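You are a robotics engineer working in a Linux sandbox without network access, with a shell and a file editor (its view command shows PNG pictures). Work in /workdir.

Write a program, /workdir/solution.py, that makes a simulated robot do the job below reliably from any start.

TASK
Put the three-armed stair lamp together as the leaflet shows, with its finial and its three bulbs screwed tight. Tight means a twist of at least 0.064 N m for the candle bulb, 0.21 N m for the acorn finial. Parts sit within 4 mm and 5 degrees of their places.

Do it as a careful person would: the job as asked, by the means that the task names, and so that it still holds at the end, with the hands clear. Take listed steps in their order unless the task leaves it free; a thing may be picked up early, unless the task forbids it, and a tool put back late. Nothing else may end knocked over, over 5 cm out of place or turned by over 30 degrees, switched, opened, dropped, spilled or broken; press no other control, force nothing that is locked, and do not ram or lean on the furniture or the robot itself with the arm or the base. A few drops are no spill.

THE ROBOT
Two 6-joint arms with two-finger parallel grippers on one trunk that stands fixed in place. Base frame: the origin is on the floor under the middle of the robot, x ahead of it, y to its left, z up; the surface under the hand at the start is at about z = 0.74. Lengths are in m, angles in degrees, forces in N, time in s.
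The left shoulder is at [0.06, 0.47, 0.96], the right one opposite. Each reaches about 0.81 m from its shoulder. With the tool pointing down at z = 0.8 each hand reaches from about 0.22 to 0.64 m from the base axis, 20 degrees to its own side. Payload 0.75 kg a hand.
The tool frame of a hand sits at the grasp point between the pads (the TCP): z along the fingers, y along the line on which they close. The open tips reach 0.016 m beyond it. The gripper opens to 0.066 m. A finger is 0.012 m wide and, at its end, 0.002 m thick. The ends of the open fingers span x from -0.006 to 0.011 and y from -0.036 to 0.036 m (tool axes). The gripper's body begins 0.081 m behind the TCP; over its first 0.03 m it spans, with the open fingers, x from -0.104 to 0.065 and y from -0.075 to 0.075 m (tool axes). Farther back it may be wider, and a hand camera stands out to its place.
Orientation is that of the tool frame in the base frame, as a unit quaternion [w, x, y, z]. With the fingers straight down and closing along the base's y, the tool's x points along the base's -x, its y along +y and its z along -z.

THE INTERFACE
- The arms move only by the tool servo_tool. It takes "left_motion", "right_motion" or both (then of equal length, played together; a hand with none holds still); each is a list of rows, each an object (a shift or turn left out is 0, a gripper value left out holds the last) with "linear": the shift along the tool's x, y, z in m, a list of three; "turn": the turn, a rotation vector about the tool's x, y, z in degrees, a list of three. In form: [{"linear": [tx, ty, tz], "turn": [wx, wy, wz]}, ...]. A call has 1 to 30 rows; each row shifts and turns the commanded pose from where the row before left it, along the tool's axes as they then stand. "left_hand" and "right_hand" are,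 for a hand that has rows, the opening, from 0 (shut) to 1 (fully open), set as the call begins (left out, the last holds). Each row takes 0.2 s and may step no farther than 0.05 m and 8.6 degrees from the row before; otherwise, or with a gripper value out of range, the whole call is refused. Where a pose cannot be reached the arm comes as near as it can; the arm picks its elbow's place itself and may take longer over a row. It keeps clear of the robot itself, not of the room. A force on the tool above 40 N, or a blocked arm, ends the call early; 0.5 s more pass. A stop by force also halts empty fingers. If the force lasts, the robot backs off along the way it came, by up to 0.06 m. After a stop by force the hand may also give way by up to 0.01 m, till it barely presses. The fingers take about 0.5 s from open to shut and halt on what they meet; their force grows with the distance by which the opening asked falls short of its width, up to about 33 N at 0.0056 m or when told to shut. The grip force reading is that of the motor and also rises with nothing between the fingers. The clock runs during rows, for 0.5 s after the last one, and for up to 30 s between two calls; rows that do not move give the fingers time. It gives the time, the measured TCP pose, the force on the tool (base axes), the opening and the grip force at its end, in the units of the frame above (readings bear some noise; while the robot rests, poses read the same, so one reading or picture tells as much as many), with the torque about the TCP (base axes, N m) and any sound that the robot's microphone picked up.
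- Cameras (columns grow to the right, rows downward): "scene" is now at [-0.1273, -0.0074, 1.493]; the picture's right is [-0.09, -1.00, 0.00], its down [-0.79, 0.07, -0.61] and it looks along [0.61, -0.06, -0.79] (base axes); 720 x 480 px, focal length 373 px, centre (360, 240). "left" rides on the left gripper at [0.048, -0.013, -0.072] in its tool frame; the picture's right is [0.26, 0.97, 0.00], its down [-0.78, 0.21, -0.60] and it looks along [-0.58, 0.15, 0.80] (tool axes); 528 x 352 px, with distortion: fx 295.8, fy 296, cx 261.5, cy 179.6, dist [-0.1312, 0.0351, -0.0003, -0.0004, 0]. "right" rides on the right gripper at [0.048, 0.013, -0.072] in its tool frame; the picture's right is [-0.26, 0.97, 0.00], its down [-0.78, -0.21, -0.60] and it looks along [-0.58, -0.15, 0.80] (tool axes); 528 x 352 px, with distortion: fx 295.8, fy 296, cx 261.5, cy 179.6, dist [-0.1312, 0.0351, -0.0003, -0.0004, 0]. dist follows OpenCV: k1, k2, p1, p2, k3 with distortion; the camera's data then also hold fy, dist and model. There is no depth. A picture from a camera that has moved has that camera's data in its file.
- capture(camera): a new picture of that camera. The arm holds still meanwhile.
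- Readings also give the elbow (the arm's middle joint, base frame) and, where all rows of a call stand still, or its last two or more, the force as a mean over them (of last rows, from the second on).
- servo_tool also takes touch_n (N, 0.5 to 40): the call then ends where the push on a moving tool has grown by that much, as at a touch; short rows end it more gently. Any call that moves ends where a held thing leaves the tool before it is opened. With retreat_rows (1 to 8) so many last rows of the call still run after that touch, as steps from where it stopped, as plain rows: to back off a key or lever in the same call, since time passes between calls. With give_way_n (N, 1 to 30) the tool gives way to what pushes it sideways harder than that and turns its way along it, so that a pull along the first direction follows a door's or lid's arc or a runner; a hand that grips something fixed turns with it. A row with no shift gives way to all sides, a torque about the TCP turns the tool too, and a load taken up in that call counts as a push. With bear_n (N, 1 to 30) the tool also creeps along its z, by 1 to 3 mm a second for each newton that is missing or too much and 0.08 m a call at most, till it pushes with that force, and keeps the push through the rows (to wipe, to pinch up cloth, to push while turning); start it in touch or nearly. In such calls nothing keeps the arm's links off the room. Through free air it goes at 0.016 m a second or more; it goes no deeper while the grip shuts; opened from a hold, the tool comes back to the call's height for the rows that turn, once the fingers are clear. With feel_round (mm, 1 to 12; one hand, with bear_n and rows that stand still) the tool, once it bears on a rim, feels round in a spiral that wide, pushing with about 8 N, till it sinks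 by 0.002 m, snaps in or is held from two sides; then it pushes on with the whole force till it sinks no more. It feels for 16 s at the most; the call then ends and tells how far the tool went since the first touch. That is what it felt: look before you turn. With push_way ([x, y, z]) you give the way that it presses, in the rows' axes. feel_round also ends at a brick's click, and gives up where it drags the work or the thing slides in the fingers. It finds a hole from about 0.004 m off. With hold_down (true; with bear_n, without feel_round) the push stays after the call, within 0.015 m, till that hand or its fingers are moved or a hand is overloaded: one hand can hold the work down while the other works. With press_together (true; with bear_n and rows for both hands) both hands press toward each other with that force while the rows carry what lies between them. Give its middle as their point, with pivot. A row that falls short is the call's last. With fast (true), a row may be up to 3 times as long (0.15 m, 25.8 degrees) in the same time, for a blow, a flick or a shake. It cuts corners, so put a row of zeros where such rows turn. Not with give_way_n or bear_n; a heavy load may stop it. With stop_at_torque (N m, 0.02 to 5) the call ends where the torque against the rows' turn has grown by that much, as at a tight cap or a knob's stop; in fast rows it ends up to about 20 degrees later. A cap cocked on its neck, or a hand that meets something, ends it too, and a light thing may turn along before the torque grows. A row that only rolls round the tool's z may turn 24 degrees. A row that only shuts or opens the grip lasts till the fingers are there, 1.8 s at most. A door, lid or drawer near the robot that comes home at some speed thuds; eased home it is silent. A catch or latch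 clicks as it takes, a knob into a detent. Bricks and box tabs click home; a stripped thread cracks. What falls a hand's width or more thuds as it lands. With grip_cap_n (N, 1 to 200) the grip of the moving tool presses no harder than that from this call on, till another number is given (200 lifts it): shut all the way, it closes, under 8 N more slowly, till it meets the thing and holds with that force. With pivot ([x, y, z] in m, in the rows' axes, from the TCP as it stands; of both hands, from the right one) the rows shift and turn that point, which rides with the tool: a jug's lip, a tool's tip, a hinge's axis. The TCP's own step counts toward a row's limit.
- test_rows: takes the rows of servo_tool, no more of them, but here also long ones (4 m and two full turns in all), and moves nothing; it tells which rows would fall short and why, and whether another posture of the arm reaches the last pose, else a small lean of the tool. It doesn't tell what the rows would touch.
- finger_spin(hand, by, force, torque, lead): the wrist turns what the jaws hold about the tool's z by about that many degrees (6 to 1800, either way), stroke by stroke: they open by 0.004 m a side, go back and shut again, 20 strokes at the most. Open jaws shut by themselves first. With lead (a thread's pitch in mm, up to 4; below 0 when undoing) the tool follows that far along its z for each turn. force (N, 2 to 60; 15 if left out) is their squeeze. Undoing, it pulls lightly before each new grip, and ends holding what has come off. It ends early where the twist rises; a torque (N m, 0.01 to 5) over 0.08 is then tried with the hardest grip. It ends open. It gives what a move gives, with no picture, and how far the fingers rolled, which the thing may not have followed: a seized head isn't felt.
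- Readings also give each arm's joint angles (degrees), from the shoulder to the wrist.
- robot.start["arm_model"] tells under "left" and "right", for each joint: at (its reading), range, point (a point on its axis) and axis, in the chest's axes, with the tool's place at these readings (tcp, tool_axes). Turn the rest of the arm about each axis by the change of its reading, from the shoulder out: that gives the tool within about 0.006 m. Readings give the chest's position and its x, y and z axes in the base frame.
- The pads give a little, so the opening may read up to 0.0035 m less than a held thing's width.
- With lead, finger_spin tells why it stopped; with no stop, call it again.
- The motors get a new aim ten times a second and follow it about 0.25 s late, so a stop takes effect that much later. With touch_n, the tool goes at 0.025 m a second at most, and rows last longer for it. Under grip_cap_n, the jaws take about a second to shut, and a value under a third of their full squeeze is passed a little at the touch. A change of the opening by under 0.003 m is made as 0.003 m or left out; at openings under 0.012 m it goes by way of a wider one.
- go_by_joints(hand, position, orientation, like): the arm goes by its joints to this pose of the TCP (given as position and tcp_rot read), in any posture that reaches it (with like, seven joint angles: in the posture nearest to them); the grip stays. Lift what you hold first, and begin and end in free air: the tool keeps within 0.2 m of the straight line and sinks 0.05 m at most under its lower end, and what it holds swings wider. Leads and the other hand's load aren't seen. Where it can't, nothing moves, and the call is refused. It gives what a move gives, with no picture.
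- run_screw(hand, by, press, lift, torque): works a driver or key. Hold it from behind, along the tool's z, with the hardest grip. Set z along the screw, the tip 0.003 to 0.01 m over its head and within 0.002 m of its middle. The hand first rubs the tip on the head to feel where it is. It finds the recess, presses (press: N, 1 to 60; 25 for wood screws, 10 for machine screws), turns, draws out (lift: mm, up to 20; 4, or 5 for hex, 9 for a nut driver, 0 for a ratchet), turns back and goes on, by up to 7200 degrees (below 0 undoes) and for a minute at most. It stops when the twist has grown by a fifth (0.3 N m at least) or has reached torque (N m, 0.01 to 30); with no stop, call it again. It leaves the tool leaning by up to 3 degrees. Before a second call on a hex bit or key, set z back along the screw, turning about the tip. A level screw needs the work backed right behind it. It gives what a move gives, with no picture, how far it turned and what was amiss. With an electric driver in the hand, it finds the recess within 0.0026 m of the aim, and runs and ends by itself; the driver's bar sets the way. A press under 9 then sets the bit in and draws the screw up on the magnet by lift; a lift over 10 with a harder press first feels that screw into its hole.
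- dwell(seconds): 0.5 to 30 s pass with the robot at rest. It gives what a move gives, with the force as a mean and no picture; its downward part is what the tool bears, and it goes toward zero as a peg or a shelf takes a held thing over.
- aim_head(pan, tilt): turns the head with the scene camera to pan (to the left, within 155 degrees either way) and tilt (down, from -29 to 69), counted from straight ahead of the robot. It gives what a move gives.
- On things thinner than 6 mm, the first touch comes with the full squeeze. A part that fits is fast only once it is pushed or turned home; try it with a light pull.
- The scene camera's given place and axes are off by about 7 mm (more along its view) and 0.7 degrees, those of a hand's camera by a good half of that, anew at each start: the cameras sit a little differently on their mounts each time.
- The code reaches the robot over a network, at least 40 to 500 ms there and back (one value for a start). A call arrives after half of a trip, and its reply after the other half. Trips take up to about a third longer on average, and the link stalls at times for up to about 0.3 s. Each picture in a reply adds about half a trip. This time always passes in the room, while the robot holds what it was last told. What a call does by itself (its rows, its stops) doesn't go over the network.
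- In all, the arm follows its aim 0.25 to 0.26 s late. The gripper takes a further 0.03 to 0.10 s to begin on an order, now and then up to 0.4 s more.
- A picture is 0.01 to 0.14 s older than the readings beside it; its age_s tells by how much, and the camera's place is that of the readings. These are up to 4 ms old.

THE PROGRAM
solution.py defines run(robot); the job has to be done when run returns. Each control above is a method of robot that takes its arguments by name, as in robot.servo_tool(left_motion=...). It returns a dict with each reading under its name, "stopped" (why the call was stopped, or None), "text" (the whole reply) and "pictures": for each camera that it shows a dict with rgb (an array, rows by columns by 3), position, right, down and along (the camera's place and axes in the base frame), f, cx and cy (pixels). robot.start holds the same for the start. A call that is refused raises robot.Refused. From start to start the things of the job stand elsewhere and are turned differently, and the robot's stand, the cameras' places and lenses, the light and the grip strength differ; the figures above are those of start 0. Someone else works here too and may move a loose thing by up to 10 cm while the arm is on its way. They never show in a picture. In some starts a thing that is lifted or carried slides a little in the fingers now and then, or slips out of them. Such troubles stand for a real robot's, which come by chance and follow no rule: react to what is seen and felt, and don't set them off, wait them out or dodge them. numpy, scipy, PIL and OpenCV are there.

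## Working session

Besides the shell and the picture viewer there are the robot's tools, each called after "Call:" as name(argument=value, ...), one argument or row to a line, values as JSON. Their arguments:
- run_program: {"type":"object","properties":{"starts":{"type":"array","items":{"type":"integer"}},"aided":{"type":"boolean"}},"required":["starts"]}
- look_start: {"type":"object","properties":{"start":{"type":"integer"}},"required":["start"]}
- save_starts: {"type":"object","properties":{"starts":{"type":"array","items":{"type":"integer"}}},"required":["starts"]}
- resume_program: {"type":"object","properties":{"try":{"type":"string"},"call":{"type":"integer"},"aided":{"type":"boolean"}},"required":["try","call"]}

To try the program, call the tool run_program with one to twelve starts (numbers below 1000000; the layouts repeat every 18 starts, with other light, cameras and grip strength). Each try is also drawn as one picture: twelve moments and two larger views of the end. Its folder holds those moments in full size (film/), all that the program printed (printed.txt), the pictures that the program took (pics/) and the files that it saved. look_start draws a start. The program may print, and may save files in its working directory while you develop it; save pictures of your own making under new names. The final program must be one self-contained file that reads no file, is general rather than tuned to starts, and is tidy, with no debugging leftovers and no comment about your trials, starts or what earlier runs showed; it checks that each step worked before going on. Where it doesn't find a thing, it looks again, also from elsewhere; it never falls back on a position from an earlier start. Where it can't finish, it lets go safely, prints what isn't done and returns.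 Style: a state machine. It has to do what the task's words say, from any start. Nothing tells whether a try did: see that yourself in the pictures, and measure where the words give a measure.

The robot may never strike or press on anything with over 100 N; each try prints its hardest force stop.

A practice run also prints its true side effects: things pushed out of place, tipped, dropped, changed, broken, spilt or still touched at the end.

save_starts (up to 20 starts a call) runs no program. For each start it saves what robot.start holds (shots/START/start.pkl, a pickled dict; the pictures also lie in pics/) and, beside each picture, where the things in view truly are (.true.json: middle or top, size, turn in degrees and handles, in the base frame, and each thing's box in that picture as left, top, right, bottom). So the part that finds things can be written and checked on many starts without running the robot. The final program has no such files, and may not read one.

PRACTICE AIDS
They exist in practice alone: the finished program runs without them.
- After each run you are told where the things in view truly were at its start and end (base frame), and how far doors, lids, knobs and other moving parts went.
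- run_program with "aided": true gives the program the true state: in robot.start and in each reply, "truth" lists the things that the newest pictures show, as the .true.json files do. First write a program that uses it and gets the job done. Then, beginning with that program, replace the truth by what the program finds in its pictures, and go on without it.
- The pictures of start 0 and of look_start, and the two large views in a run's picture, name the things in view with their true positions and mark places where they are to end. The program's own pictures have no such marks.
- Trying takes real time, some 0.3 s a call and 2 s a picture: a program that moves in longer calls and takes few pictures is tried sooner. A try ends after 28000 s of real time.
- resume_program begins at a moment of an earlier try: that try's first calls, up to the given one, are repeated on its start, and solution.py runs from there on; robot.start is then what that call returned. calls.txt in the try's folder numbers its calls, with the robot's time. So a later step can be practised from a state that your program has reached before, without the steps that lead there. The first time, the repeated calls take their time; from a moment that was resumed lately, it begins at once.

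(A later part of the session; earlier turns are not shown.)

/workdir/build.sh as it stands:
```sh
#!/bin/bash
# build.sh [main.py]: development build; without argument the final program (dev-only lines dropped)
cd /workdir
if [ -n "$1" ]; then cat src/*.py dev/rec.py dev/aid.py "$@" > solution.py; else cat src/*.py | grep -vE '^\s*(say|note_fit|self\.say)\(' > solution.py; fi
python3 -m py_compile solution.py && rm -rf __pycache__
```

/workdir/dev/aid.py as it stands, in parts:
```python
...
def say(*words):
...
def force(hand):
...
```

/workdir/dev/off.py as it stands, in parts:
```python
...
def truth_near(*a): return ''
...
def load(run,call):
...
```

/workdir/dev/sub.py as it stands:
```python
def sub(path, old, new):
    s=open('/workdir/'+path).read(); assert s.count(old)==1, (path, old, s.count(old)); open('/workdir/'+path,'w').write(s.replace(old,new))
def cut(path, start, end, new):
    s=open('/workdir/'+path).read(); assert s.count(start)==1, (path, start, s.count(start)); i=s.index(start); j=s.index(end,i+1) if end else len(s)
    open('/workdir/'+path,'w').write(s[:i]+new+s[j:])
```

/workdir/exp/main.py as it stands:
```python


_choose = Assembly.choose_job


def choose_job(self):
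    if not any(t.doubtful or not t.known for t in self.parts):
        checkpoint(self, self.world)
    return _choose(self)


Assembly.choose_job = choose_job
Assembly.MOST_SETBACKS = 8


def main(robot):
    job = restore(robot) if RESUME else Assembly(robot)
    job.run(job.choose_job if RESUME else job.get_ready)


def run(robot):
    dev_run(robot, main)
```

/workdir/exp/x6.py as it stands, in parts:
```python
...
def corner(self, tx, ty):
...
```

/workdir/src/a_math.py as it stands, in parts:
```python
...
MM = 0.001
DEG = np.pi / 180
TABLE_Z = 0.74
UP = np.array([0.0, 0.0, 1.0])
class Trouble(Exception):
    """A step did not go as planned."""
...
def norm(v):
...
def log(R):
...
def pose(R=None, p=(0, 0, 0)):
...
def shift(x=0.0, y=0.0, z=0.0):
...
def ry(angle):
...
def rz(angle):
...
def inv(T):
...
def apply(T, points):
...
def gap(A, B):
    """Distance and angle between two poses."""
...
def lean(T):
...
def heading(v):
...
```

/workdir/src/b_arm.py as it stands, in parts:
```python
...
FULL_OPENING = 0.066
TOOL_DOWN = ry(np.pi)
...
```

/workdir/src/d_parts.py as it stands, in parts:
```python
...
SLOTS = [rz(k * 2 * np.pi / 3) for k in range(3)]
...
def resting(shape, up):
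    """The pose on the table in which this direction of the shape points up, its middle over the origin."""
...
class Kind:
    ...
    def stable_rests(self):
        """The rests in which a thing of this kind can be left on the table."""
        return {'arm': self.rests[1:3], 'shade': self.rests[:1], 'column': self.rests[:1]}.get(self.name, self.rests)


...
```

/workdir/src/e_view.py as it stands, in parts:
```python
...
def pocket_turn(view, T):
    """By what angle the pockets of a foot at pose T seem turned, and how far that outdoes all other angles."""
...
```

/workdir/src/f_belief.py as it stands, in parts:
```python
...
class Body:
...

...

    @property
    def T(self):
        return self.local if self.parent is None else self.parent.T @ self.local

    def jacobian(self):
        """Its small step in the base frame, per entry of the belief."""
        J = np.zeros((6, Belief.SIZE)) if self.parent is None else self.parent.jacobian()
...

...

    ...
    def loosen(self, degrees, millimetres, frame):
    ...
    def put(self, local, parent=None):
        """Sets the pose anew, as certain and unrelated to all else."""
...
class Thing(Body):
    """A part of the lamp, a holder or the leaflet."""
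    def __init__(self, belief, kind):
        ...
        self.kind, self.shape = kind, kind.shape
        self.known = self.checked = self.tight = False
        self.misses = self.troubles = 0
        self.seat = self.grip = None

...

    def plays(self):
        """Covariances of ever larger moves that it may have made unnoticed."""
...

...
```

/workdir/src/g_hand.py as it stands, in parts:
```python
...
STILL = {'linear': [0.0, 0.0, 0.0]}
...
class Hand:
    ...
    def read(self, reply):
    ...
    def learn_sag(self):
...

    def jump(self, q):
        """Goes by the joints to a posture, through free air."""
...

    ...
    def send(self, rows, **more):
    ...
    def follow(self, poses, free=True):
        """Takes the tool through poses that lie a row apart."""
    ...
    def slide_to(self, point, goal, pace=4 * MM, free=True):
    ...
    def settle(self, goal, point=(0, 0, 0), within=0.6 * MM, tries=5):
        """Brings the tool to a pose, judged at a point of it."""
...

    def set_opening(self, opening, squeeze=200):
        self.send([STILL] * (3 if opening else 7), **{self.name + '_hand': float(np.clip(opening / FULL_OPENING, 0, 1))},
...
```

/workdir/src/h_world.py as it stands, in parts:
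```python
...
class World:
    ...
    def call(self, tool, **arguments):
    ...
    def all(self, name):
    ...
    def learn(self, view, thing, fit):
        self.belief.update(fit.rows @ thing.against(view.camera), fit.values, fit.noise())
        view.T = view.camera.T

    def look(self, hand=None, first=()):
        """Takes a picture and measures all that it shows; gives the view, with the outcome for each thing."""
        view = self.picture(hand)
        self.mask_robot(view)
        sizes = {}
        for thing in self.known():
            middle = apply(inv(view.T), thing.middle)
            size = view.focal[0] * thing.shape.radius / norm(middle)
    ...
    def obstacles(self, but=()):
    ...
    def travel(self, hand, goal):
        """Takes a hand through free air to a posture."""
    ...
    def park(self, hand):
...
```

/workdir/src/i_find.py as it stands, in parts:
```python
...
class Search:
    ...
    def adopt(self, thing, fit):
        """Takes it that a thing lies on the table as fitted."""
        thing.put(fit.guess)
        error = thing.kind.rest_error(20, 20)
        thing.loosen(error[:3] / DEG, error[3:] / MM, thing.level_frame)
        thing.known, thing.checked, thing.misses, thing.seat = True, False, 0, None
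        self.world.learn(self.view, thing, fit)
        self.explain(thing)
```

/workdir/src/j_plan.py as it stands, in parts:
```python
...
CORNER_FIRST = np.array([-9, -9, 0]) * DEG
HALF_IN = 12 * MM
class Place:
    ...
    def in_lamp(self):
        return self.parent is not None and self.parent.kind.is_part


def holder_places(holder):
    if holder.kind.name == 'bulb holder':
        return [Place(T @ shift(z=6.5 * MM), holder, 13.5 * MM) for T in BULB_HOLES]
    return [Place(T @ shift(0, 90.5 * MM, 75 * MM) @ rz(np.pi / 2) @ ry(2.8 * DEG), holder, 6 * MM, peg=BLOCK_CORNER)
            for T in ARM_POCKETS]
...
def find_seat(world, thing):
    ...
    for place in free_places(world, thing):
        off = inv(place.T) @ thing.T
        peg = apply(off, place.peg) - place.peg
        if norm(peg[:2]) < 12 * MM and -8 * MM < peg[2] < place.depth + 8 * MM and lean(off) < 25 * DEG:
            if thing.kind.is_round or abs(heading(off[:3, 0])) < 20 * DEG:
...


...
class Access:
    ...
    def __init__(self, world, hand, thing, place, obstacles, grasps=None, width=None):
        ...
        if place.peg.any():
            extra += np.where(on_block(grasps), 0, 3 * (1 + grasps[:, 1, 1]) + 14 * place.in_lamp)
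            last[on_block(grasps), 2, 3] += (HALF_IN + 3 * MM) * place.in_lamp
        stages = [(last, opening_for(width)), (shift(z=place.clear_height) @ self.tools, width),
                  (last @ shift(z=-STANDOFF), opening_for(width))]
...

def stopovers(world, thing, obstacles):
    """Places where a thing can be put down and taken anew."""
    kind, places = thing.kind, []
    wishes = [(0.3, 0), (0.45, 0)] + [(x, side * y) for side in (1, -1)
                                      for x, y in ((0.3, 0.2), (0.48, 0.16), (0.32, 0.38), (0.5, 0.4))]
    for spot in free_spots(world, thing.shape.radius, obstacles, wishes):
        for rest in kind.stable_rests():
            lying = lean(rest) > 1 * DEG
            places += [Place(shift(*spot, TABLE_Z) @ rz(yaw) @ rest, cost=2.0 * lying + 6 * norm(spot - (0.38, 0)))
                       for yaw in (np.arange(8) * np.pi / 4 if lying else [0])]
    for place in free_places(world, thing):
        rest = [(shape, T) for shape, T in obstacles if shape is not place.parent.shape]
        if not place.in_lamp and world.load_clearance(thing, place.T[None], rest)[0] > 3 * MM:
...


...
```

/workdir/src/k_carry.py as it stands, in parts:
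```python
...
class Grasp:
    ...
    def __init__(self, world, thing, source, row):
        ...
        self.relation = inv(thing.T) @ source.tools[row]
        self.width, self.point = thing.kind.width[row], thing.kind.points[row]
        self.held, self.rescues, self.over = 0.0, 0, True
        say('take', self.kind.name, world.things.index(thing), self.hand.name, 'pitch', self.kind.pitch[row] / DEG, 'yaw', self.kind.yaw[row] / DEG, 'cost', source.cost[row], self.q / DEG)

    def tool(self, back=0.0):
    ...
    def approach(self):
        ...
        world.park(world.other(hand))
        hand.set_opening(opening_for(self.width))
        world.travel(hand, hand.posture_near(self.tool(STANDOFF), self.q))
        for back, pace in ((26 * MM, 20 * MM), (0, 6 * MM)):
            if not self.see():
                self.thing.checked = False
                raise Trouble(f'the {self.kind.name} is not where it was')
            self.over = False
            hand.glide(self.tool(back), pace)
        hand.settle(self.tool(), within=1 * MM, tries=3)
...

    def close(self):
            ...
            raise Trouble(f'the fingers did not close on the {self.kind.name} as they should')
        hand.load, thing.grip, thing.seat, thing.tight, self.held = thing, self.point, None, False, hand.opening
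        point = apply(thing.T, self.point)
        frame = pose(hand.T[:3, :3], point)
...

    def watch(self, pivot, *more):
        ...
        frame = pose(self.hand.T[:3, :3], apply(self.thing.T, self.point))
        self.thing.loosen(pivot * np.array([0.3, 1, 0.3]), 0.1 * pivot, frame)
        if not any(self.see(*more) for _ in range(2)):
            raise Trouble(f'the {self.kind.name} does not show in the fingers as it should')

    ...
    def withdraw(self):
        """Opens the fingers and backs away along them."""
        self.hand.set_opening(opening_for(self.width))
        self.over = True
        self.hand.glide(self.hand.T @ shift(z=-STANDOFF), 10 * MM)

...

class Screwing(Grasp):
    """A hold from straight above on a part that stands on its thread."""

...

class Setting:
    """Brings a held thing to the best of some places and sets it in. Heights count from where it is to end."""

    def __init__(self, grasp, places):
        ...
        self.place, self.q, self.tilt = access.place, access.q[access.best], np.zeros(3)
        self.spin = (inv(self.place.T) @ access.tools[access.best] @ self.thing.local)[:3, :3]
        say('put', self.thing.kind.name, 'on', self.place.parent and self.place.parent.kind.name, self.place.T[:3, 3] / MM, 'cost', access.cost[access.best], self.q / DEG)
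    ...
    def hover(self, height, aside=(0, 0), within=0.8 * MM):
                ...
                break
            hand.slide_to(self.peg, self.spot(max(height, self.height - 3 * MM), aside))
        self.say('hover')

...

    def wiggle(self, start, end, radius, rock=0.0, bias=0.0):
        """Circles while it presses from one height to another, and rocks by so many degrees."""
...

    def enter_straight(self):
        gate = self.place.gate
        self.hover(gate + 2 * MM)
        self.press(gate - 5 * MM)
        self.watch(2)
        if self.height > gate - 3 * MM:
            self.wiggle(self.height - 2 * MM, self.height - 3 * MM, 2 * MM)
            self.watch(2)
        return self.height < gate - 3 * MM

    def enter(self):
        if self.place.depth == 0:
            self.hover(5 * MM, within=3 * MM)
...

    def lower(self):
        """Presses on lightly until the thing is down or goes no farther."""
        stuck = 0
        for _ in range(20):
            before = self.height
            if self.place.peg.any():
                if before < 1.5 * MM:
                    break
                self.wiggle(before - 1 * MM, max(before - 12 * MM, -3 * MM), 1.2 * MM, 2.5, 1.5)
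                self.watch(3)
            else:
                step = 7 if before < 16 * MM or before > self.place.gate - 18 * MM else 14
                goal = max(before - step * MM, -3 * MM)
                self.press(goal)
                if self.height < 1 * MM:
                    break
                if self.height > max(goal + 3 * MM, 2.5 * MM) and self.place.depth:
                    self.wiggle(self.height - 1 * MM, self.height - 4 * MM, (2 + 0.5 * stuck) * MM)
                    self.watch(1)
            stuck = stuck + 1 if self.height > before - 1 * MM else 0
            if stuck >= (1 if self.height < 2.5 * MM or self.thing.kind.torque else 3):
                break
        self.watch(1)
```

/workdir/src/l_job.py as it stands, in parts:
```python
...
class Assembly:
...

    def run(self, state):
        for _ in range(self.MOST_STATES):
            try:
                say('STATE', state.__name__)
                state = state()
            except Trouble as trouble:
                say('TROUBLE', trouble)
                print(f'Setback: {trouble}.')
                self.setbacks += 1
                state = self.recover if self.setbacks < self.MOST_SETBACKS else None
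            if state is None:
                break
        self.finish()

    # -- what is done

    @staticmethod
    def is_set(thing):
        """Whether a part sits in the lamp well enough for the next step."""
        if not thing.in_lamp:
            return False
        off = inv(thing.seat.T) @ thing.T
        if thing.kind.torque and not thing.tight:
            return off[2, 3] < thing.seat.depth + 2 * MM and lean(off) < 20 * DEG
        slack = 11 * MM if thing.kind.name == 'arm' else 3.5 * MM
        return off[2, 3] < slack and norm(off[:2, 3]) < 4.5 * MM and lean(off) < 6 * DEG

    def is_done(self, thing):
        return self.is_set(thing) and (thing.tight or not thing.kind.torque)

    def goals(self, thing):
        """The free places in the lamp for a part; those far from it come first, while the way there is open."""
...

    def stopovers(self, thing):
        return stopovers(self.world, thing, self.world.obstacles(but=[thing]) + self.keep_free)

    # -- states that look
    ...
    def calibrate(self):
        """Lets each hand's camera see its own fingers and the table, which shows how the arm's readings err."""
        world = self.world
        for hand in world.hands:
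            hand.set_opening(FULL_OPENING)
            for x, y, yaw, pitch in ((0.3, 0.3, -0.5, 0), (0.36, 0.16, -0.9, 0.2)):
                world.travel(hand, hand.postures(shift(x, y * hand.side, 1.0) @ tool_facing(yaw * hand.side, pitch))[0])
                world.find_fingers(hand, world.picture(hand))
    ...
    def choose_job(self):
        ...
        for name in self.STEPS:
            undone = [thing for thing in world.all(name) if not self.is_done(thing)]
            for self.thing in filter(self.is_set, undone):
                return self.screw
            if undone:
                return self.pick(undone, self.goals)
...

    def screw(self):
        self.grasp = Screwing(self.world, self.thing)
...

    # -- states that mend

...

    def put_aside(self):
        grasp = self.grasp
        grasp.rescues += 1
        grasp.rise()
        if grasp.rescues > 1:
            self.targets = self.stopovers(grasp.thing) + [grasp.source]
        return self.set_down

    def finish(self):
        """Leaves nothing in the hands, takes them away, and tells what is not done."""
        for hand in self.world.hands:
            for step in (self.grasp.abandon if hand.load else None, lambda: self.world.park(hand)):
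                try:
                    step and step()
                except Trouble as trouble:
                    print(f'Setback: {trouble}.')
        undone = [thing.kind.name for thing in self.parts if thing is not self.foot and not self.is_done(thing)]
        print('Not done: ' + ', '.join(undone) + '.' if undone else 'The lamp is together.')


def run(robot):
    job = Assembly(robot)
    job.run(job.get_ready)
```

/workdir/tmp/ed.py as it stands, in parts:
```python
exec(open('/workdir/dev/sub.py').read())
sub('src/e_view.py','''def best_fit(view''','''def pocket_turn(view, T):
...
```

```bash
cd /workdir && python3 dev/lg.py 016_start41 -c -t | grep -nE "finger_spin|now |STATE screw|TROUBLE|settled|released" | tail -32 | cut -c1-420; ls runs/016_start41; cat runs/016_start41/printed.txt | tail -5
```

```text
970:585 > finger_spin left rows0 {'by': 720, 'force': 30, 'torque': 0.27, 'lead': 1.25} t996 p[360.8  51.3 978.2] F[-0.1  2.3 -0.7] M[-0.01  0.03  0.  ] w0.0 g26 the jaws are shut, and hold nothing | time: 996.3
973:586 now [ 0.21 -1.59  9.99] 3.03 [([0.361, 0.06, 0.942], -97.0, 0, [0.923, 0.961])] [([0.361, 0.06, 0.834], -177.0, 0, [0.74, 0.928])]
974:587 > finger_spin left rows0 {'by': 720, 'force': 30, 'torque': 0.27, 'lead': 1.25} t999 p[360.9  51.2 978.1] F[-0.4  2.6 -0.5] M[ 0.    0.02 -0.03] w0.0 g26 the jaws are shut, and hold nothing | time: 999.2
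977:588 now [ 0.29 -1.68 10.01] 3.2 [([0.361, 0.06, 0.942], -97.0, 0, [0.923, 0.961])] [([0.361, 0.06, 0.834], -177.0, 0, [0.74, 0.928])]
978:589 > finger_spin left rows0 {'by': 720, 'force': 30, 'torque': 0.27, 'lead': 1.25} t1002 p[360.7  51.2 978. ] F[-2.5  1.1 -1.2] M[-0.01 -0.02  0.01] w0.0 g26 the jaws are shut, and hold nothing | time: 1002.2
981:590 now [-0.01 -1.72  9.86] 2.61 [([0.361, 0.06, 0.942], -97.0, 0, [0.923, 0.961])] [([0.361, 0.06, 0.834], -177.0, 0, [0.74, 0.928])]
982:591 > finger_spin left rows0 {'by': 720, 'force': 30, 'torque': 0.27, 'lead': 1.25} t1005 p[360.7  51.1 977.9] F[0.1 2.1 0.1] M[0.01 0.   0.  ] w0.0 g27 the jaws are shut, and hold nothing | time: 1005.1
985:592 now [ 0.06 -1.72  9.92] 2.69 [([0.361, 0.06, 0.942], -97.0, 0, [0.923, 0.961])] [([0.361, 0.06, 0.834], -177.0, 0, [0.74, 0.928])]
998:601 settled [-0.46 -0.4  -0.07  0.47 -0.09 -0.34]
1001:603 > servo_tool left rows6 {} t1023 p[357.2  54.9 985. ] F[-0.8  0.9 -0.9] M[ 0.01  0.   -0.05] w0.0 g23 stopped in row 6 (left hand): the held thing left the tool; the commanded pose is now the measured one | time: 1023.4
1002:603 TROUBLE the left hand was stopped: stopped in row 6 (left hand): the held thing left the tool; the commanded pose is now the measured one
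1014:609 STATE screw
1024:617 settled [ 0.23  0.58 -0.16  0.04 -0.85  0.21]
1025:618 > finger_spin left rows0 {'by': 720, 'force': 30, 'torque': 0.27, 'lead': 1.25} t1099 p[356.3  57.9 935.4] F[-0.2  1.3 -0.4] M[-0.03  0.04  0.05] w65.3 g0  | time: 1099.1
1028:619 now [0.43 2.11 5.55] 5.21 [([0.358, 0.065, 0.939], -90.0, 0, [0.92, 0.958])] [([0.358, 0.065, 0.834], -176.0, 0, [0.74, 0.928])]
1029:620 > finger_spin left rows0 {'by': 720, 'force': 30, 'torque': 0.27, 'lead': 1.25} t1149 p[357.   57.7 934.9] F[-1.9  3.2 -0.9] M[ 0.02 -0.03  0.01] w40.0 g0  | time: 1149.4
1032:621 now [0.89 2.08 3.89] 6.83 [([0.358, 0.065, 0.937], -88.0, 0, [0.918, 0.956])] [([0.358, 0.065, 0.834], -176.0, 0, [0.74, 0.928])]
1033:622 > finger_spin left rows0 {'by': 720, 'force': 30, 'torque': 0.27, 'lead': 1.25} t1208 p[356.9  58.8 942.6] F[ 0.2  1.1 -1.9] M[-0.1  -0.01  0.  ] w66.1 g0 the twist at the wrist rose to the torque asked for | time: 1208.5
1036:623 now [0.72 1.58 1.18] 4.3 [([0.358, 0.065, 0.935], 163.0, 0, [0.916, 0.954])] [([0.358, 0.065, 0.834], -176.0, 0, [0.74, 0.928])]
1052:635 settled [ 0.29  0.15 -0.01 -0.31 -0.91  0.51]
1075:651 TROUBLE the right hand has run into something
1100:669 TROUBLE the right hand has run into something
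1134:692 released True None 86.5 [([0.35, -0.244, 0.753], 158.0, 86, [0.735, 0.771])]
1147:701 settled [ 0.06  0.1  -0.42  0.04  0.67  0.4 ]
1187:726 released True [1.59 0.15 9.29] 0.36 [([0.26, 0.113, 0.886], -176.0, 0, [0.849, 0.924])]
1190:727 STATE screw
1207:742 settled [ 0.1   0.9  -0.32 -0.15 -0.19 -0.25]
1208:743 > finger_spin left rows0 {'by': 720, 'force': 15, 'torque': 0.085, 'lead': 2.8} t1413 p[256.9 103.7 892.7] F[-1.4  0.9  0.1] M[-0.05 -0.02 -0.07] w60.1 g0 the twist at the wrist rose to the torque asked for | time: 1413.1
1211:744 now [ 1.1  -0.55  6.02] 0.28 [([0.259, 0.111, 0.884], -171.0, 0, [0.847, 0.921])] [([0.358, 0.065, 0.834], -176.0, 0, [0.74, 0.928])]
1223:752 settled [-0.06  0.01  0.36  0.55  0.19 -0.2 ]
1232:756 TROUBLE the left hand has run into something
1234:758 > servo_tool left rows8 {} t1437 p[255.5 105.7 934.8] F[0.  0.4 0.2] M[ 0.01 -0.03 -0.03] w0.2 g0 stopped in row 7 (left hand): the held thing left the tool; the commanded pose is now the measured one | time: 1436.6
calls.txt
ckpt_115.pkl
ckpt_142.pkl
ckpt_160.pkl
ckpt_199.pkl
ckpt_232.pkl
ckpt_293.pkl
ckpt_344.pkl
ckpt_434.pkl
ckpt_487.pkl
ckpt_516.pkl
ckpt_567.pkl
ckpt_58.pkl
ckpt_594.pkl
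ckpt_609.pkl
ckpt_625.pkl
ckpt_693.pkl
ckpt_727.pkl
ckpt_746.pkl
ckpt_85.pkl
film
film.png
log.pkl
pics
printed.txt
solution.py
Setback: the right hand has run into something.
Setback: the right hand has run into something.
Setback: the left hand has run into something.
Setback: the left hand was stopped: stopped in row 7 (left hand): the held thing left the tool; the commanded pose is now the measured one.
Not done: shade, shade, shade, bulb, bulb, bulb.
```

```bash
cd /workdir && python3 dev/lg.py 016_start41 572 584 -c | cut -c1-330; python3 - <<'P'
import pickle
L=pickle.load(open('runs/016_start41/log.pkl','rb'))
for i,(n,kw,r) in enumerate(L['calls']):
    if n=='finger_spin':
        print(i+1,{k:v for k,v in r.items() if not k.startswith(('right_','chest','head','text','truth','left_elbow','left_contact','left_mom','left_fing','pictures'))})
P
python3 dev/lg.py 016_start41 612 617 -c | cut -c1-250;  python3 dev/lg.py 016_start41 738 743 -c | cut -c1-250
```

```text
572 > go_by_joints left rows0 {} t925 p[ 402.9  278.2 1061.8] F[-3.4  0.7 -1.1] M[-0.04 -0.02  0.05] w49.0 g0 
573 > go_by_joints left rows0 {} t926 p[ 358.8   52.1 1000.3] F[-1.9  3.2 -1.4] M[0.   0.01 0.04] w49.0 g0 
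574 > capture left
575 > servo_tool left rows3 {} t928 p[362.1  52.8 977.4] F[ 1.4 -3.4  1.4] M[ 0.05  0.01 -0.01] w49.0 g0 
576 > capture left
577 > servo_tool left rows6 {} t931 p[361.6  54.3 950.4] F[0.2 0.  1.3] M[0.04 0.02 0.01] w49.0 g0 
578 > servo_tool left rows3 {} t932 p[359.4  54.3 951. ] F[-1.7  2.6 -1.4] M[ 0.   -0.08 -0.03] w49.0 g0 
579 > servo_tool left rows3 {} t933 p[358.9  52.7 953.2] F[-2.1  3.7 -1.5] M[-0.01 -0.02 -0.07] w49.0 g0 
580 > servo_tool left rows3 {} t934 p[359.8  51.6 952.8] F[0.3 0.3 0.5] M[ 0.02 -0.01  0.07] w49.0 g0 
580 settled [-0.23 -0.13  0.13 -1.39 -0.42 -1.27]
581 > finger_spin left rows0 {'by': 720, 'force': 30, 'torque': 0.27, 'lead': 1.25} t991 p[360.7  51.7 978.2] F[-2.4  3.3 -0.7] M[-0.02  0.   -0.01] w0.0 g26 the grip shut on nothing | time: 990.6
581 spin ['time: 990.6', 'fingers rolled: 320.0', 'strokes: 3', 'stopped: the grip shut on nothing'] [  55.07   30.65   61.3    -2.02   84.87 -173.39] [361.16  57.97 977.73]
582 > capture left
582 now [ 0.05 -0.83  8.85] 1.76 [([0.361, 0.06, 0.942], -97.0, 0, [0.923, 0.961])] [([0.361, 0.06, 0.834], -177.0, 0, [0.74, 0.928])]
583 > finger_spin left rows0 {'by': 720, 'force': 30, 'torque': 0.27, 'lead': 1.25} t994 p[360.8  51.5 978.2] F[-2.2  2.7 -0.1] M[-0.04 -0.03 -0.02] w0.0 g26 the jaws are shut, and hold nothing | time: 993.5
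583 spin ['time: 993.5', 'fingers rolled: 0.0', 'strokes: 0', 'stopped: the jaws are shut, and hold nothing'] [  55.07   30.7    61.2    -2.02   84.9  -173.38] [361.67  57.88 977.75]
584 > capture left
584 now [ 0.18 -1.38  9.61] 2.49 [([0.361, 0.06, 0.942], -97.0, 0, [0.923, 0.961])] [([0.361, 0.06, 0.834], -177.0, 0, [0.74, 0.928])]
581 {'stopped': 'the grip shut on nothing', 'time': 990.6, 'left_position': [0.3607, 0.0517, 0.9782], 'left_tcp_rot': [-0.001, 0.911, -0.411, 0.033], 'left_mean force': [-2.03, 3.05, -0.81], 'left_grip_width': 0.0, 'left_joint angles': [55.1, 30.6, 0.0, 61.3, -2.0, 84.9, -173.4], 'fingers rolled': 320.0, 'strokes': 3}
583 {'stopped': 'the jaws are shut, and hold nothing', 'time': 993.5, 'left_position': [0.3608, 0.0515, 0.9782], 'left_tcp_rot': [-0.001, 0.911, -0.411, 0.033], 'left_mean force': [-1.82, 2.83, -0.73], 'left_grip_width': 0.0, 'left_joint angles': [55.1, 30.7, 0.0, 61.2, -2.0, 84.9, -173.4], 'fingers rolled': 0.0, 'strokes': 0}
585 {'stopped': 'the jaws are shut, and hold nothing', 'time': 996.3, 'left_position': [0.3608, 0.0513, 0.9782], 'left_tcp_rot': [-0.001, 0.911, -0.411, 0.033], 'left_mean force': [-1.46, 2.41, -0.28], 'left_grip_width': 0.0, 'left_joint angles': [55.1, 30.7, 0.0, 61.2, -2.0, 84.9, -173.3], 'fingers rolled': 0.0, 'strokes': 0}
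587 {'stopped': 'the jaws are shut, and hold nothing', 'time': 999.2, 'left_position': [0.3609, 0.0512, 0.9781], 'left_tcp_rot': [-0.001, 0.911, -0.411, 0.033], 'left_mean force': [-1.32, 2.05, -0.32], 'left_grip_width': 0.0, 'left_joint angles': [55.1, 30.7, 0.0, 61.2, -2.0, 84.9, -173.3], 'fingers rolled': 0.0, 'strokes': 0}
589 {'stopped': 'the jaws are shut, and hold nothing', 'time': 1002.2, 'left_position': [0.3607, 0.0512, 0.978], 'left_tcp_rot': [-0.001, 0.911, -0.411, 0.033], 'left_mean force': [-1.21, 1.75, -0.52], 'left_grip_width': 0.0, 'left_joint angles': [55.1, 30.8, 0.0, 61.1, -2.0, 84.9, -173.3], 'fingers rolled': 0.0, 'strokes': 0}
591 {'stopped': 'the jaws are shut, and hold nothing', 'time': 1005.1, 'left_position': [0.3607, 0.0511, 0.9779], 'left_tcp_rot': [-0.001, 0.911, -0.411, 0.033], 'left_mean force': [-1.21, 1.6, -0.27], 'left_grip_width': 0.0, 'left_joint angles': [55.1, 30.8, 0.0, 61.1, -2.1, 84.9, -173.3], 'fingers rolled': 0.0, 'strokes': 0}
618 {'stopped': None, 'time': 1099.1, 'left_position': [0.3563, 0.0579, 0.9354], 'left_tcp_rot': [0.014, 0.437, 0.9, 0.004], 'left_mean force': [-0.54, 0.82, -0.11], 'left_grip_width': 0.0653, 'left_joint angles': [54.7, 31.6, 0.0, 67.8, -1.2, 79.5, 3.1], 'fingers rolled': 720.0, 'strokes': 6}
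620 {'stopped': None, 'time': 1149.4, 'left_position': [0.357, 0.0577, 0.9349], 'left_tcp_rot': [0.015, 0.42, 0.907, 0.003], 'left_mean force': [-1.71, 1.71, -0.22], 'left_grip_width': 0.04, 'left_joint angles': [54.7, 31.5, 0.0, 68.0, -1.3, 79.2, 5.2], 'fingers rolled': 720.0, 'strokes': 6}
622 {'stopped': 'the twist at the wrist rose to the torque asked for', 'time': 1208.5, 'left_position': [0.3569, 0.0588, 0.9426], 'left_tcp_rot': [0.013, 0.871, 0.491, 0.012], 'left_mean force': [-0.17, 0.31, 0.17], 'left_grip_width': 0.0661, 'left_joint angles': [54.7, 30.8, 0.0, 67.8, -1.3, 79.7, -66.3], 'fingers rolled': 468.0, 'strokes': 5}
743 {'stopped': 'the twist at the wrist rose to the torque asked for', 'time': 1413.1, 'left_position': [0.2569, 0.1037, 0.8927], 'left_tcp_rot': [0.017, 0.519, 0.855, 0.004], 'left_mean force': [-0.73, 1.34, -0.16], 'left_grip_width': 0.0601, 'left_joint angles': [62.4, 16.9, 0.0, 100.4, -1.6, 61.3, 0.7], 'fingers rolled': 357.0, 'strokes': 5}
612 > capture left
613 > servo_tool left rows3 {} t1036 p[359.2  55.  971. ] F[0.6 0.8 1.2] M[ 0.01  0.02 -0.03] w50.8 g0 
614 > capture left
615 > servo_tool left rows5 {} t1039 p[357.3  56.2 945.9] F[ 1.3 -1.8  1.6] M[0.   0.02 0.03] w50.8 g0 
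616 > servo_tool left rows3 {} t1040 p[357.4  56.2 948.1] F[-2.8  2.9 -0.7] M[-0.05 -0.02  0.  ] w50.8 g0 
617 > servo_tool left rows3 {} t1041 p[358.1  55.2 947.3] F[-2.7  3.6 -1.3] M[-0.05 -0.01  0.06] w50.8 g0 
617 settled [ 0.23  0.58 -0.16  0.04 -0.85  0.21]
738 > capture left
739 > servo_tool left rows6 {} t1365 p[260.3 104.7 897.1] F[-0.3 -0.4  0.6] M[0.02 0.03 0.03] w48.1 g0 
740 > servo_tool left rows3 {} t1366 p[260.1 105.6 895.1] F[-0.8  2.2 -0.5] M[-0.02 -0.03 -0.04] w48.1 g0 
741 > servo_tool left rows3 {} t1367 p[260.9 104.4 896.1] F[-1.6  2.2 -0.4] M[ 0.   -0.01  0.03] w48.1 g0 
742 > servo_tool left rows3 {} t1368 p[259.7 103.7 896.7] F[-1.1  3.  -0.3] M[ 0.    0.   -0.01] w48.1 g0 
742 settled [ 0.1   0.9  -0.32 -0.15 -0.19 -0.25]
743 > finger_spin left rows0 {'by': 720, 'force': 15, 'torque': 0.085, 'lead': 2.8} t1413 p[256.9 103.7 892.7] F[-1.4  0.9  0.1] M[-0.05 -0.02 -0.07] w60.1 g0 the twist at the wrist rose to the torque asked for | time: 1413.1
743 spin ['time: 1413.1', 'fingers rolled: 357.0', 'strokes: 5', 'stopped: the twist at the wrist rose to the torque asked for'] [ 62.42  16.88 100.38  -1.61  61.3    0.68] [258.98 109.88 892.06]
```

```bash
cd /workdir
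python3 - <<'P'
exec(open('dev/sub.py').read())
# ---- parts
sub('src/d_parts.py', """        return {'arm': self.rests[1:3], 'shade': self.rests[:1], 'column': self.rests[:1]}.get(self.name, self.rests)""",
"""        return self.rests if self.name == 'finial' else self.rests[:1]""")
# ---- belief
sub('src/f_belief.py', """        self.known = self.checked = self.tight = False
        self.misses = self.troubles = 0
""", """        self.known = self.checked = self.done = False
        self.misses = self.troubles = self.turns = 0
""")
# ---- world
sub('src/h_world.py', """        view.T = view.camera.T

    def look(""", """        view.T = view.camera.T
        if thing.kind.name == 'foot' and not any(arm.in_lamp or arm.grip is not None for arm in self.all('arm')):
            turn, margin = pocket_turn(view, thing.T)
            if abs(turn) > 5 * DEG and margin > 0.03:
                say('pockets turned', turn / DEG, margin)
                thing.local = thing.local @ rz(turn)
                thing.loosen(3 * UP, 0, thing.T)

    def look(""")
# ---- find
sub('src/i_find.py', """        thing.put(fit.guess)
""", """        before = thing.T
        thing.put(fit.guess)
""")
sub('src/i_find.py', """        thing.known, thing.checked, thing.misses, thing.seat = True, False, 0, None
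        self.world.learn(self.view, thing, fit)
""", """        thing.known, thing.checked, thing.done, thing.misses, thing.seat = True, False, False, 0, None
        self.world.learn(self.view, thing, fit)
        if thing.kind.name == 'foot':
            thing.local = min((thing.local @ T for T in SLOTS), key=lambda T: gap(T, before)[1])
""")
# ---- plan
sub('src/j_plan.py', """            lying = lean(rest) > 1 * DEG
            places += [Place(shift(*spot, TABLE_Z) @ rz(yaw) @ rest, cost=2.0 * lying + 6 * norm(spot - (0.38, 0)))
                       for yaw in (np.arange(8) * np.pi / 4 if lying else [0])]
    for place in free_places(world, thing):
""", """            lying = lean(rest) > 1 * DEG
            places += [Place(shift(*spot, TABLE_Z) @ rz(yaw) @ rest, cost=2.0 * lying + 6 * norm(spot - (0.38, 0)))
                       for yaw in ([0] if kind.is_round and not lying else np.arange(8) * np.pi / 4)]
    for place in free_places(world, thing) if kind.name == 'bulb' else ():
""")
sub('src/j_plan.py', """def stopovers(world, thing, obstacles):
    \"\"\"Places where a thing can be put down and taken anew.\"\"\"
    kind, places = thing.kind, []
    wishes = [(0.3, 0), (0.45, 0)] + [(x, side * y) for side in (1, -1)
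                                      for x, y in ((0.3, 0.2), (0.48, 0.16), (0.32, 0.38), (0.5, 0.4))]
    for spot in free_spots(world, thing.shape.radius, obstacles, wishes):
        for rest in kind.stable_rests():
""", """def stopovers(world, thing, obstacles, rests=None):
    \"\"\"Places where a thing can be put down and taken anew, in one of its stable rests unless others are given.\"\"\"
    kind, places = thing.kind, []
    wishes = [(0.3, 0), (0.45, 0)] + [(x, side * y) for side in (1, -1)
                                      for x, y in ((0.3, 0.2), (0.48, 0.16), (0.32, 0.38), (0.5, 0.4))]
    for spot in free_spots(world, thing.shape.radius, obstacles, wishes):
        for rest in rests or kind.stable_rests():
""")
sub('src/j_plan.py', """            last[on_block(grasps), 2, 3] += (HALF_IN + 3 * MM) * place.in_lamp
""", """            last[on_block(grasps), 2, 3] += HALF_IN + 3 * MM
""")
sub('src/j_plan.py', """3 * (1 + grasps[:, 1, 1]) + 14 * place.in_lamp)""", """3 * (1 + grasps[:, 1, 1]) + 14)""")
# ---- hand
sub('src/g_hand.py', """    def jump(self, q):""", """    def guess_aim(self):
        \"\"\"After moves of the robot's own making, the aim is taken to be that of an arm at ease.\"\"\"
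        self.slack, self.aim = np.zeros(6), self.q - self.sag

    def jump(self, q):""")
# ---- carry
sub('src/k_carry.py', """        self.width, self.point = thing.kind.width[row], thing.kind.points[row]
        self.held, self.rescues, self.over = 0.0, 0, True
""", """        self.width, self.point = thing.kind.width[row], thing.kind.points[row]
        self.opening, self.held, self.rescues, self.over = opening_for(self.width), 0.0, 0, True
        self.firm = on_block(self.relation)
""")
sub('src/k_carry.py', """        hand.set_opening(opening_for(self.width))
        world.travel(""", """        hand.set_opening(self.opening, 5)
        world.travel(""")
sub('src/k_carry.py', """        hand.load, thing.grip, thing.seat, thing.tight, self.held = thing, self.point, None, False, hand.opening
""", """        hand.load, self.held = thing, hand.opening
        thing.grip, thing.seat, thing.done, thing.turns = self.point, None, False, 0
""")
sub('src/k_carry.py', """        self.thing.loosen(pivot * np.array([0.3, 1, 0.3]), 0.1 * pivot, frame)
""", """        self.thing.loosen(pivot * np.array([0.03, 0.4, 0.03] if self.firm else [0.3, 1, 0.3]), 0.1 * pivot, frame)
""")
sub('src/k_carry.py', """        self.hand.set_opening(opening_for(self.width))
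        self.over = True
""", """        self.hand.set_opening(self.opening, 5)
        self.over = True
""")
cut('src/k_carry.py', "class Screwing(Grasp):", "class Setting:", '''class Fastening(Grasp):
    """Work on a part that stands in its seat, with the easiest of the grasps for which a price is given."""

    def __init__(self, world, thing, height, price):
        self.seat, self.height = thing.seat, height
        place = Place(self.seat.local @ shift(z=height), self.seat.parent)
        options = [Access(world, hand, thing, place, world.obstacles(but=[thing])) for hand in world.hands]
        access = min(options, key=lambda option: (option.cost + price(option)).min())
        cost = access.cost + price(access)
        if not np.isfinite(cost.min()):
            raise Trouble(f'no hand reaches the {thing.kind.name} in its seat')
        super().__init__(world, thing, access, np.argmin(cost))
        self.facing = (inv(self.seat.T) @ access.tools[np.argmin(cost)])[:3, :3]

    def believe(self, off):
        """Takes it that the part stands this far off its seat."""
        self.thing.put(self.seat.local @ off, self.seat.parent)
        self.thing.loosen(0.7, 0.7, self.thing.T)


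class Pushing(Fastening):
    """The shut fingertips on the block of a lamp arm that stands part way in its pocket."""

    TIP, BLOCK_TOP = np.array([7, 0, 16]) * MM, np.array([-89, 0, -29.9]) * MM
    DROOP = shift(1.4 * MM, 0, -1.6 * MM) @ ry(2 * DEG)

    def __init__(self, world, thing):
        super().__init__(world, thing, HALF_IN + 3 * MM, lambda _: np.where(on_block(thing.kind.grasps), 0, np.inf))
        self.opening, self.height = 0.0, max(self.seat.error(thing)[2], HALF_IN) + 6 * MM

    def top(self, height):
        return apply(self.seat.T, self.BLOCK_TOP + height * UP)

    def tool(self, back=0.0):
        return pose(self.seat.T[:3, :3] @ self.facing, self.top(self.height)) @ shift(*-self.TIP) @ shift(z=-back)

    def fasten(self):
        for goal in (self.height - 12 * MM, -4 * MM, -10 * MM):
            self.hand.slide_to(self.TIP, self.top(goal), 2.5 * MM, False)
        rest = (apply(self.hand.T, self.TIP) - self.top(0))[2]
        say('pushed', (apply(self.hand.T, self.TIP) - self.top(0)) / MM, force(self.hand), truth_near(self.thing))
        self.hand.slide_to(self.TIP, self.top(25 * MM), 8 * MM, False)
        self.thing.checked = False
        if not -4 * MM < rest < 4.5 * MM:
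            self.thing.loosen(2, (2, 2, 6), self.thing.level_frame)
            raise Trouble('the arm does not go home in its pocket')
        self.believe(self.DROOP)
        self.withdraw()


class Screwing(Fastening):
    """A hold from straight above on a part that stands on its thread."""

    DEPTH = 6 * MM

    def __init__(self, world, thing):
        def price(access):
            return np.where(thing.kind.pitch == 0, np.nan_to_num(access.q[:, 5] / (60 * DEG)) ** 2, np.inf)

        super().__init__(world, thing, self.thread_left(thing), price)

    @staticmethod
    def thread_left(thing):
        return max(thing.kind.thread - thing.turns * thing.kind.lead * MM, 0)

    def tool(self, back=0.0):
        return self.seat.T @ pose(self.facing, (self.thread_left(self.thing) + self.point[2] + self.DEPTH + back) * UP)

    def fasten(self):
        """Turns the part a turn at a time, setting the hand anew between, until the twist has risen."""
        hand, thing, kind = self.hand, self.thing, self.kind
        while not thing.spins_idly:
            reply = self.world.call('finger_spin', hand=hand.name, by=360, force=min(kind.squeeze, 30),
                                    torque=kind.torque, lead=kind.lead)
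            hand.guess_aim()
            thing.turns += abs(reply['fingers rolled']) / 360
            say('spin', reply['fingers rolled'], reply['strokes'], reply['stopped'], thing.turns, hand.q / DEG, (inv(self.tool()) @ hand.T)[:3, 3] / MM, hand.opening / MM)
            tight = 'torque asked for' in (reply['stopped'] or '')
            if reply['stopped'] and not tight:
                raise Trouble(f'the {kind.name} could not be turned: {reply["stopped"]}')
            self.believe(shift(z=self.thread_left(thing)))
            if tight and self.thread_left(thing) < 0.5 * kind.thread:
                self.believe(np.eye(4))
                return self.withdraw()
            hand.set_opening(self.opening)
            self.see(self.seat.parent)
            say('now', self.seat.error(thing) / MM, truth_near(thing))
            if tight:
                raise Trouble(f'the {kind.name} binds on its thread')
            self.facing = (rz(heading((inv(self.seat.T) @ hand.T)[:3, 1]) - np.pi / 2) @ TOOL_DOWN)[:3, :3]
            hand.settle(self.tool(), within=1 * MM, tries=3)
        raise Trouble(f'the {kind.name} does not take its thread')


''')
sub('src/f_belief.py', """    def plays(self):""", """    @property
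    def spins_idly(self):
        \"\"\"Whether a screwed part has been given far more turns than its thread has.\"\"\"
        return (self.turns - 2.5) * self.kind.lead * MM > 1.5 * self.kind.thread

    def plays(self):""")
sub('src/j_plan.py', """        return self.parent is not None and self.parent.kind.is_part

""", """        return self.parent is not None and self.parent.kind.is_part

    def error(self, thing):
        \"\"\"How far the peg of a thing is from where it should be.\"\"\"
        return apply(inv(self.T) @ thing.T, self.peg) - self.peg

""")
sub('src/j_plan.py', """        off = inv(place.T) @ thing.T
        peg = apply(off, place.peg) - place.peg
""", """        off, peg = inv(place.T) @ thing.T, place.error(thing)
""")
sub('src/k_carry.py', """            hand.slide_to(self.peg, self.spot(max(height, self.height - 3 * MM), aside))
""", """            hand.slide_to(self.peg, self.spot(max(height, self.height - 3 * MM), aside), free=False)
            if hand.effort > 1.8:
                break
            hand.learn_sag()
""")
cut('src/k_carry.py', "    def wiggle(", "    def enter_straight(", '''    def wiggle(self, start, end, radius, rock=0.0):
        """Circles while it presses from one height to another, and rocks by so many degrees."""
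        poses = []
        for k in range(1, 25):
            size, angle = min(1, k / 3, (24 - k) / 6), k * np.pi / 4
            self.tilt = size * rock * DEG * np.array([0.4 * np.cos(0.75 * angle), np.sin(0.75 * angle), 0])
            aside = size * radius * np.array([np.cos(angle), np.sin(angle)])
            poses.append(self.tool(start + (end - start) * min(1, k / 18), aside))
        self.hand.follow(poses, False)
        self.say('wiggled')

    def straighten(self):
        """Rights a block whose corner is in the pocket, pressing it into that corner."""
        keys, poses = np.array([(-5, 2.4, 1), (-7, 1.5, 0.25), (-10, 0, 0)]), []
        for height, aside, tilt in [*np.linspace(keys[0], keys[1], 7)[1:], *np.linspace(keys[1], keys[2], 5)[1:]]:
            self.tilt = tilt * CORNER_FIRST
            poses.append(self.tool(self.place.depth + height * MM, (-aside * MM, aside * MM)))
        self.hand.follow(poses, False)

    def enter_corner_first(self):
        """A square block finds its pocket tilted: one corner dips in and is drawn into the pocket's corner."""
        depth, inside = self.place.depth, np.array([3, -3]) * MM
        self.tilt = CORNER_FIRST
        self.hover(depth + 3 * MM, inside, 1.5 * MM)
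        self.press(depth - 4.5 * MM, inside)
        self.press(depth - 5 * MM, -0.8 * inside)
        self.watch(3)
        if self.height > depth + 0.5 * MM or norm(self.off) > 4.5 * MM:
            return False
        self.straighten()
        self.watch(3)
        return self.height < depth - 3.5 * MM and norm(self.off) < 3.5 * MM

''')
cut('src/k_carry.py', "    def lower(self):", None, '''    def lower(self):
        """Presses on lightly until the thing is down or goes no farther; a block only until it is half in."""
        if self.place.peg.any():
            self.press(HALF_IN - 3 * MM)
            self.wiggle(self.height - 2 * MM, HALF_IN - 4 * MM, 1 * MM, 1.5)
            return self.watch(3)
        stuck = 0
        for _ in range(20):
            before = self.height
            step = 7 if before < 16 * MM or before > self.place.gate - 18 * MM else 14
            goal = max(before - step * MM, self.thing.kind.thread * self.place.in_lamp - 3 * MM)
            self.press(goal)
            if self.height < self.thing.kind.thread * self.place.in_lamp + 1 * MM:
                break
            if self.height > max(goal + 3 * MM, 2.5 * MM) and self.place.depth:
                self.wiggle(self.height - 1 * MM, self.height - 4 * MM, (2 + 0.5 * stuck) * MM)
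                self.watch(1)
            stuck = stuck + 1 if self.height > before - 1 * MM else 0
            if stuck >= (1 if self.height < 2.5 * MM or self.thing.kind.torque else 3):
                break
        self.watch(1)
''')
# ---- job
cut('src/l_job.py', "    def run(self, state):", "    def goals(self, thing):", '''    def run(self, state):
        for _ in range(self.MOST_STATES):
            try:
                say('STATE', state.__name__)
                state = state()
            except Trouble as trouble:
                say('TROUBLE', trouble)
                print(f'Setback: {trouble}.')
                self.setbacks += 1
                state = self.recover if self.setbacks < self.MOST_SETBACKS + 8 else None
            if state is None:
                break
        self.finish()

    # -- what is done

    @staticmethod
    def is_set(thing):
        """Whether a part stands in the lamp well enough to be fastened, or to be left as it is."""
        if not thing.in_lamp:
            return False
        seat, kind = thing.seat, thing.kind
        error, slant = seat.error(thing), lean(inv(seat.T) @ thing.T)
        if kind.torque:
            return not thing.spins_idly and (thing.turns > 0.5 or (error[2] < seat.depth + 2 * MM and slant < 20 * DEG))
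        if kind.name == 'arm':
            return error[2] < seat.depth - 2.5 * MM and norm(error[:2]) < 4.5 * MM and slant < 8 * DEG
        return error[2] < 3.5 * MM and norm(error[:2]) < 4 * MM and slant < 5 * DEG

''')
sub('src/l_job.py', """    def stopovers(self, thing):
        return stopovers(self.world, thing, self.world.obstacles(but=[thing]) + self.keep_free)
""", """    def stopovers(self, thing, rests=None):
        return stopovers(self.world, thing, self.world.obstacles(but=[thing]) + self.keep_free, rests)
""")
sub('src/l_job.py', """        world = self.world
        if not all(thing.known for thing in self.parts):
""", """        world = self.world
        if self.setbacks >= self.MOST_SETBACKS:
            return None
        if not all(thing.known for thing in self.parts):
""")
sub('src/l_job.py', """if not self.is_done(thing)]
            for self.thing in filter(self.is_set, undone):
                return self.screw
""", """if not (thing.done and thing.in_lamp)]
            for self.thing in filter(self.is_set, undone):
                return self.fasten
""")
sub('src/l_job.py', """            thing.checked = False
        return self.choose_job

    # -- states that act""", """            thing.checked, thing.done = False, thing.kind.torque > 0
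        return self.choose_job

    # -- states that act""")
cut('src/l_job.py', "    def screw(self):", "    # -- states that mend", '''    def fasten(self):
        """Pushes an arm home or screws a part tight; the other parts only rest in their seats."""
        kind = self.thing.kind
        if kind.torque or kind.name == 'arm':
            self.grasp = (Screwing if kind.torque else Pushing)(self.world, self.thing)
            self.grasp.approach()
            self.grasp.fasten()
        self.thing.done = True
        return self.choose_job

''')
cut('src/l_job.py', "    def put_aside(self):", "def run(robot):", '''    def put_aside(self):
        """Tries the intended place once more, then a stopover, then any way of laying the thing on the table."""
        grasp, thing = self.grasp, self.grasp.thing
        grasp.rescues += 1
        if grasp.rescues > 5:
            grasp.abandon()
            return self.choose_job
        grasp.rise()
        if grasp.rescues > 3:
            self.targets = self.stopovers(thing, [resting(thing.shape, -thing.local[2, :3])] + thing.kind.rests)
        elif grasp.rescues > 1:
            self.targets = self.stopovers(thing) + [grasp.source]
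        return self.set_down

    def finish(self):
        """Leaves nothing in the hands, takes them away, and tells what is not done."""
        for hand in self.world.hands:
            for step in (self.grasp.abandon if hand.load else None, lambda: self.world.park(hand)):
                try:
                    step and step()
                except Trouble as trouble:
                    print(f'Setback: {trouble}.')
        undone = [thing.kind.name for thing in self.parts if thing is not self.foot and not thing.done]
        print('Not done: ' + ', '.join(undone) + '.' if undone else 'The lamp is together.')


''')
P
grep -n "tight\b" src/*.py | head; ./build.sh exp/main.py && echo ok
```

```text
src/k_carry.py:209:            tight = 'torque asked for' in (reply['stopped'] or '')
src/k_carry.py:210:            if reply['stopped'] and not tight:
src/k_carry.py:213:            if tight and self.thread_left(thing) < 0.5 * kind.thread:
src/k_carry.py:219:            if tight:
src/l_job.py:217:        """Pushes an arm home or screws a part tight; the other parts only rest in their seats."""
ok
```

```bash
cd /workdir && python3 - <<'P'
exec(open('dev/sub.py').read())
sub('src/k_carry.py', "        hand.set_opening(self.opening, 5)\n        world", "        hand.set_opening(self.opening)\n        world")
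sub('src/k_carry.py', "self.hand.set_opening(self.opening, 5)", "self.hand.set_opening(self.opening)")
cut('src/g_hand.py', "    def set_opening(", None, '''    def set_opening(self, opening, squeeze=5):
        """Opens the fingers so wide, or, given 0, shuts them with so many newtons."""
        part = float(np.clip(opening / FULL_OPENING, 0, 1))
        self.send([STILL] * (3 if part else 7), **{self.name + '_hand': part}, grip_cap_n=200 if part else squeeze)
''')
cut('src/k_carry.py', "    def enter_straight(", "    def enter(self)", '''    def enter_straight(self):
        gate = self.place.gate
        inside = gate - min(3 * MM, (gate - self.end) / 2)
        self.hover(gate + 2 * MM)
        self.press(gate - 5 * MM)
        self.watch(2)
        if self.height > inside:
            self.wiggle(self.height - 2 * MM, self.height - 3 * MM, 2 * MM)
            self.watch(2)
        return self.height < inside

''')
sub('src/k_carry.py', "max(before - step * MM, self.thing.kind.thread * self.place.in_lamp - 3 * MM)", "max(before - step * MM, self.end - 3 * MM)")
sub('src/k_carry.py', "self.height < self.thing.kind.thread * self.place.in_lamp + 1 * MM", "self.height < self.end + 1 * MM")
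sub('src/k_carry.py', "max(goal + 3 * MM, 2.5 * MM) and", "max(goal + 3 * MM, self.end + 2.5 * MM) and")
sub('src/k_carry.py', """        self.spin = (inv(""", """        self.end = self.thing.kind.thread * self.place.in_lamp
        self.spin = (inv(""")
P
./build.sh exp/main.py
```

```text
(no output)
```

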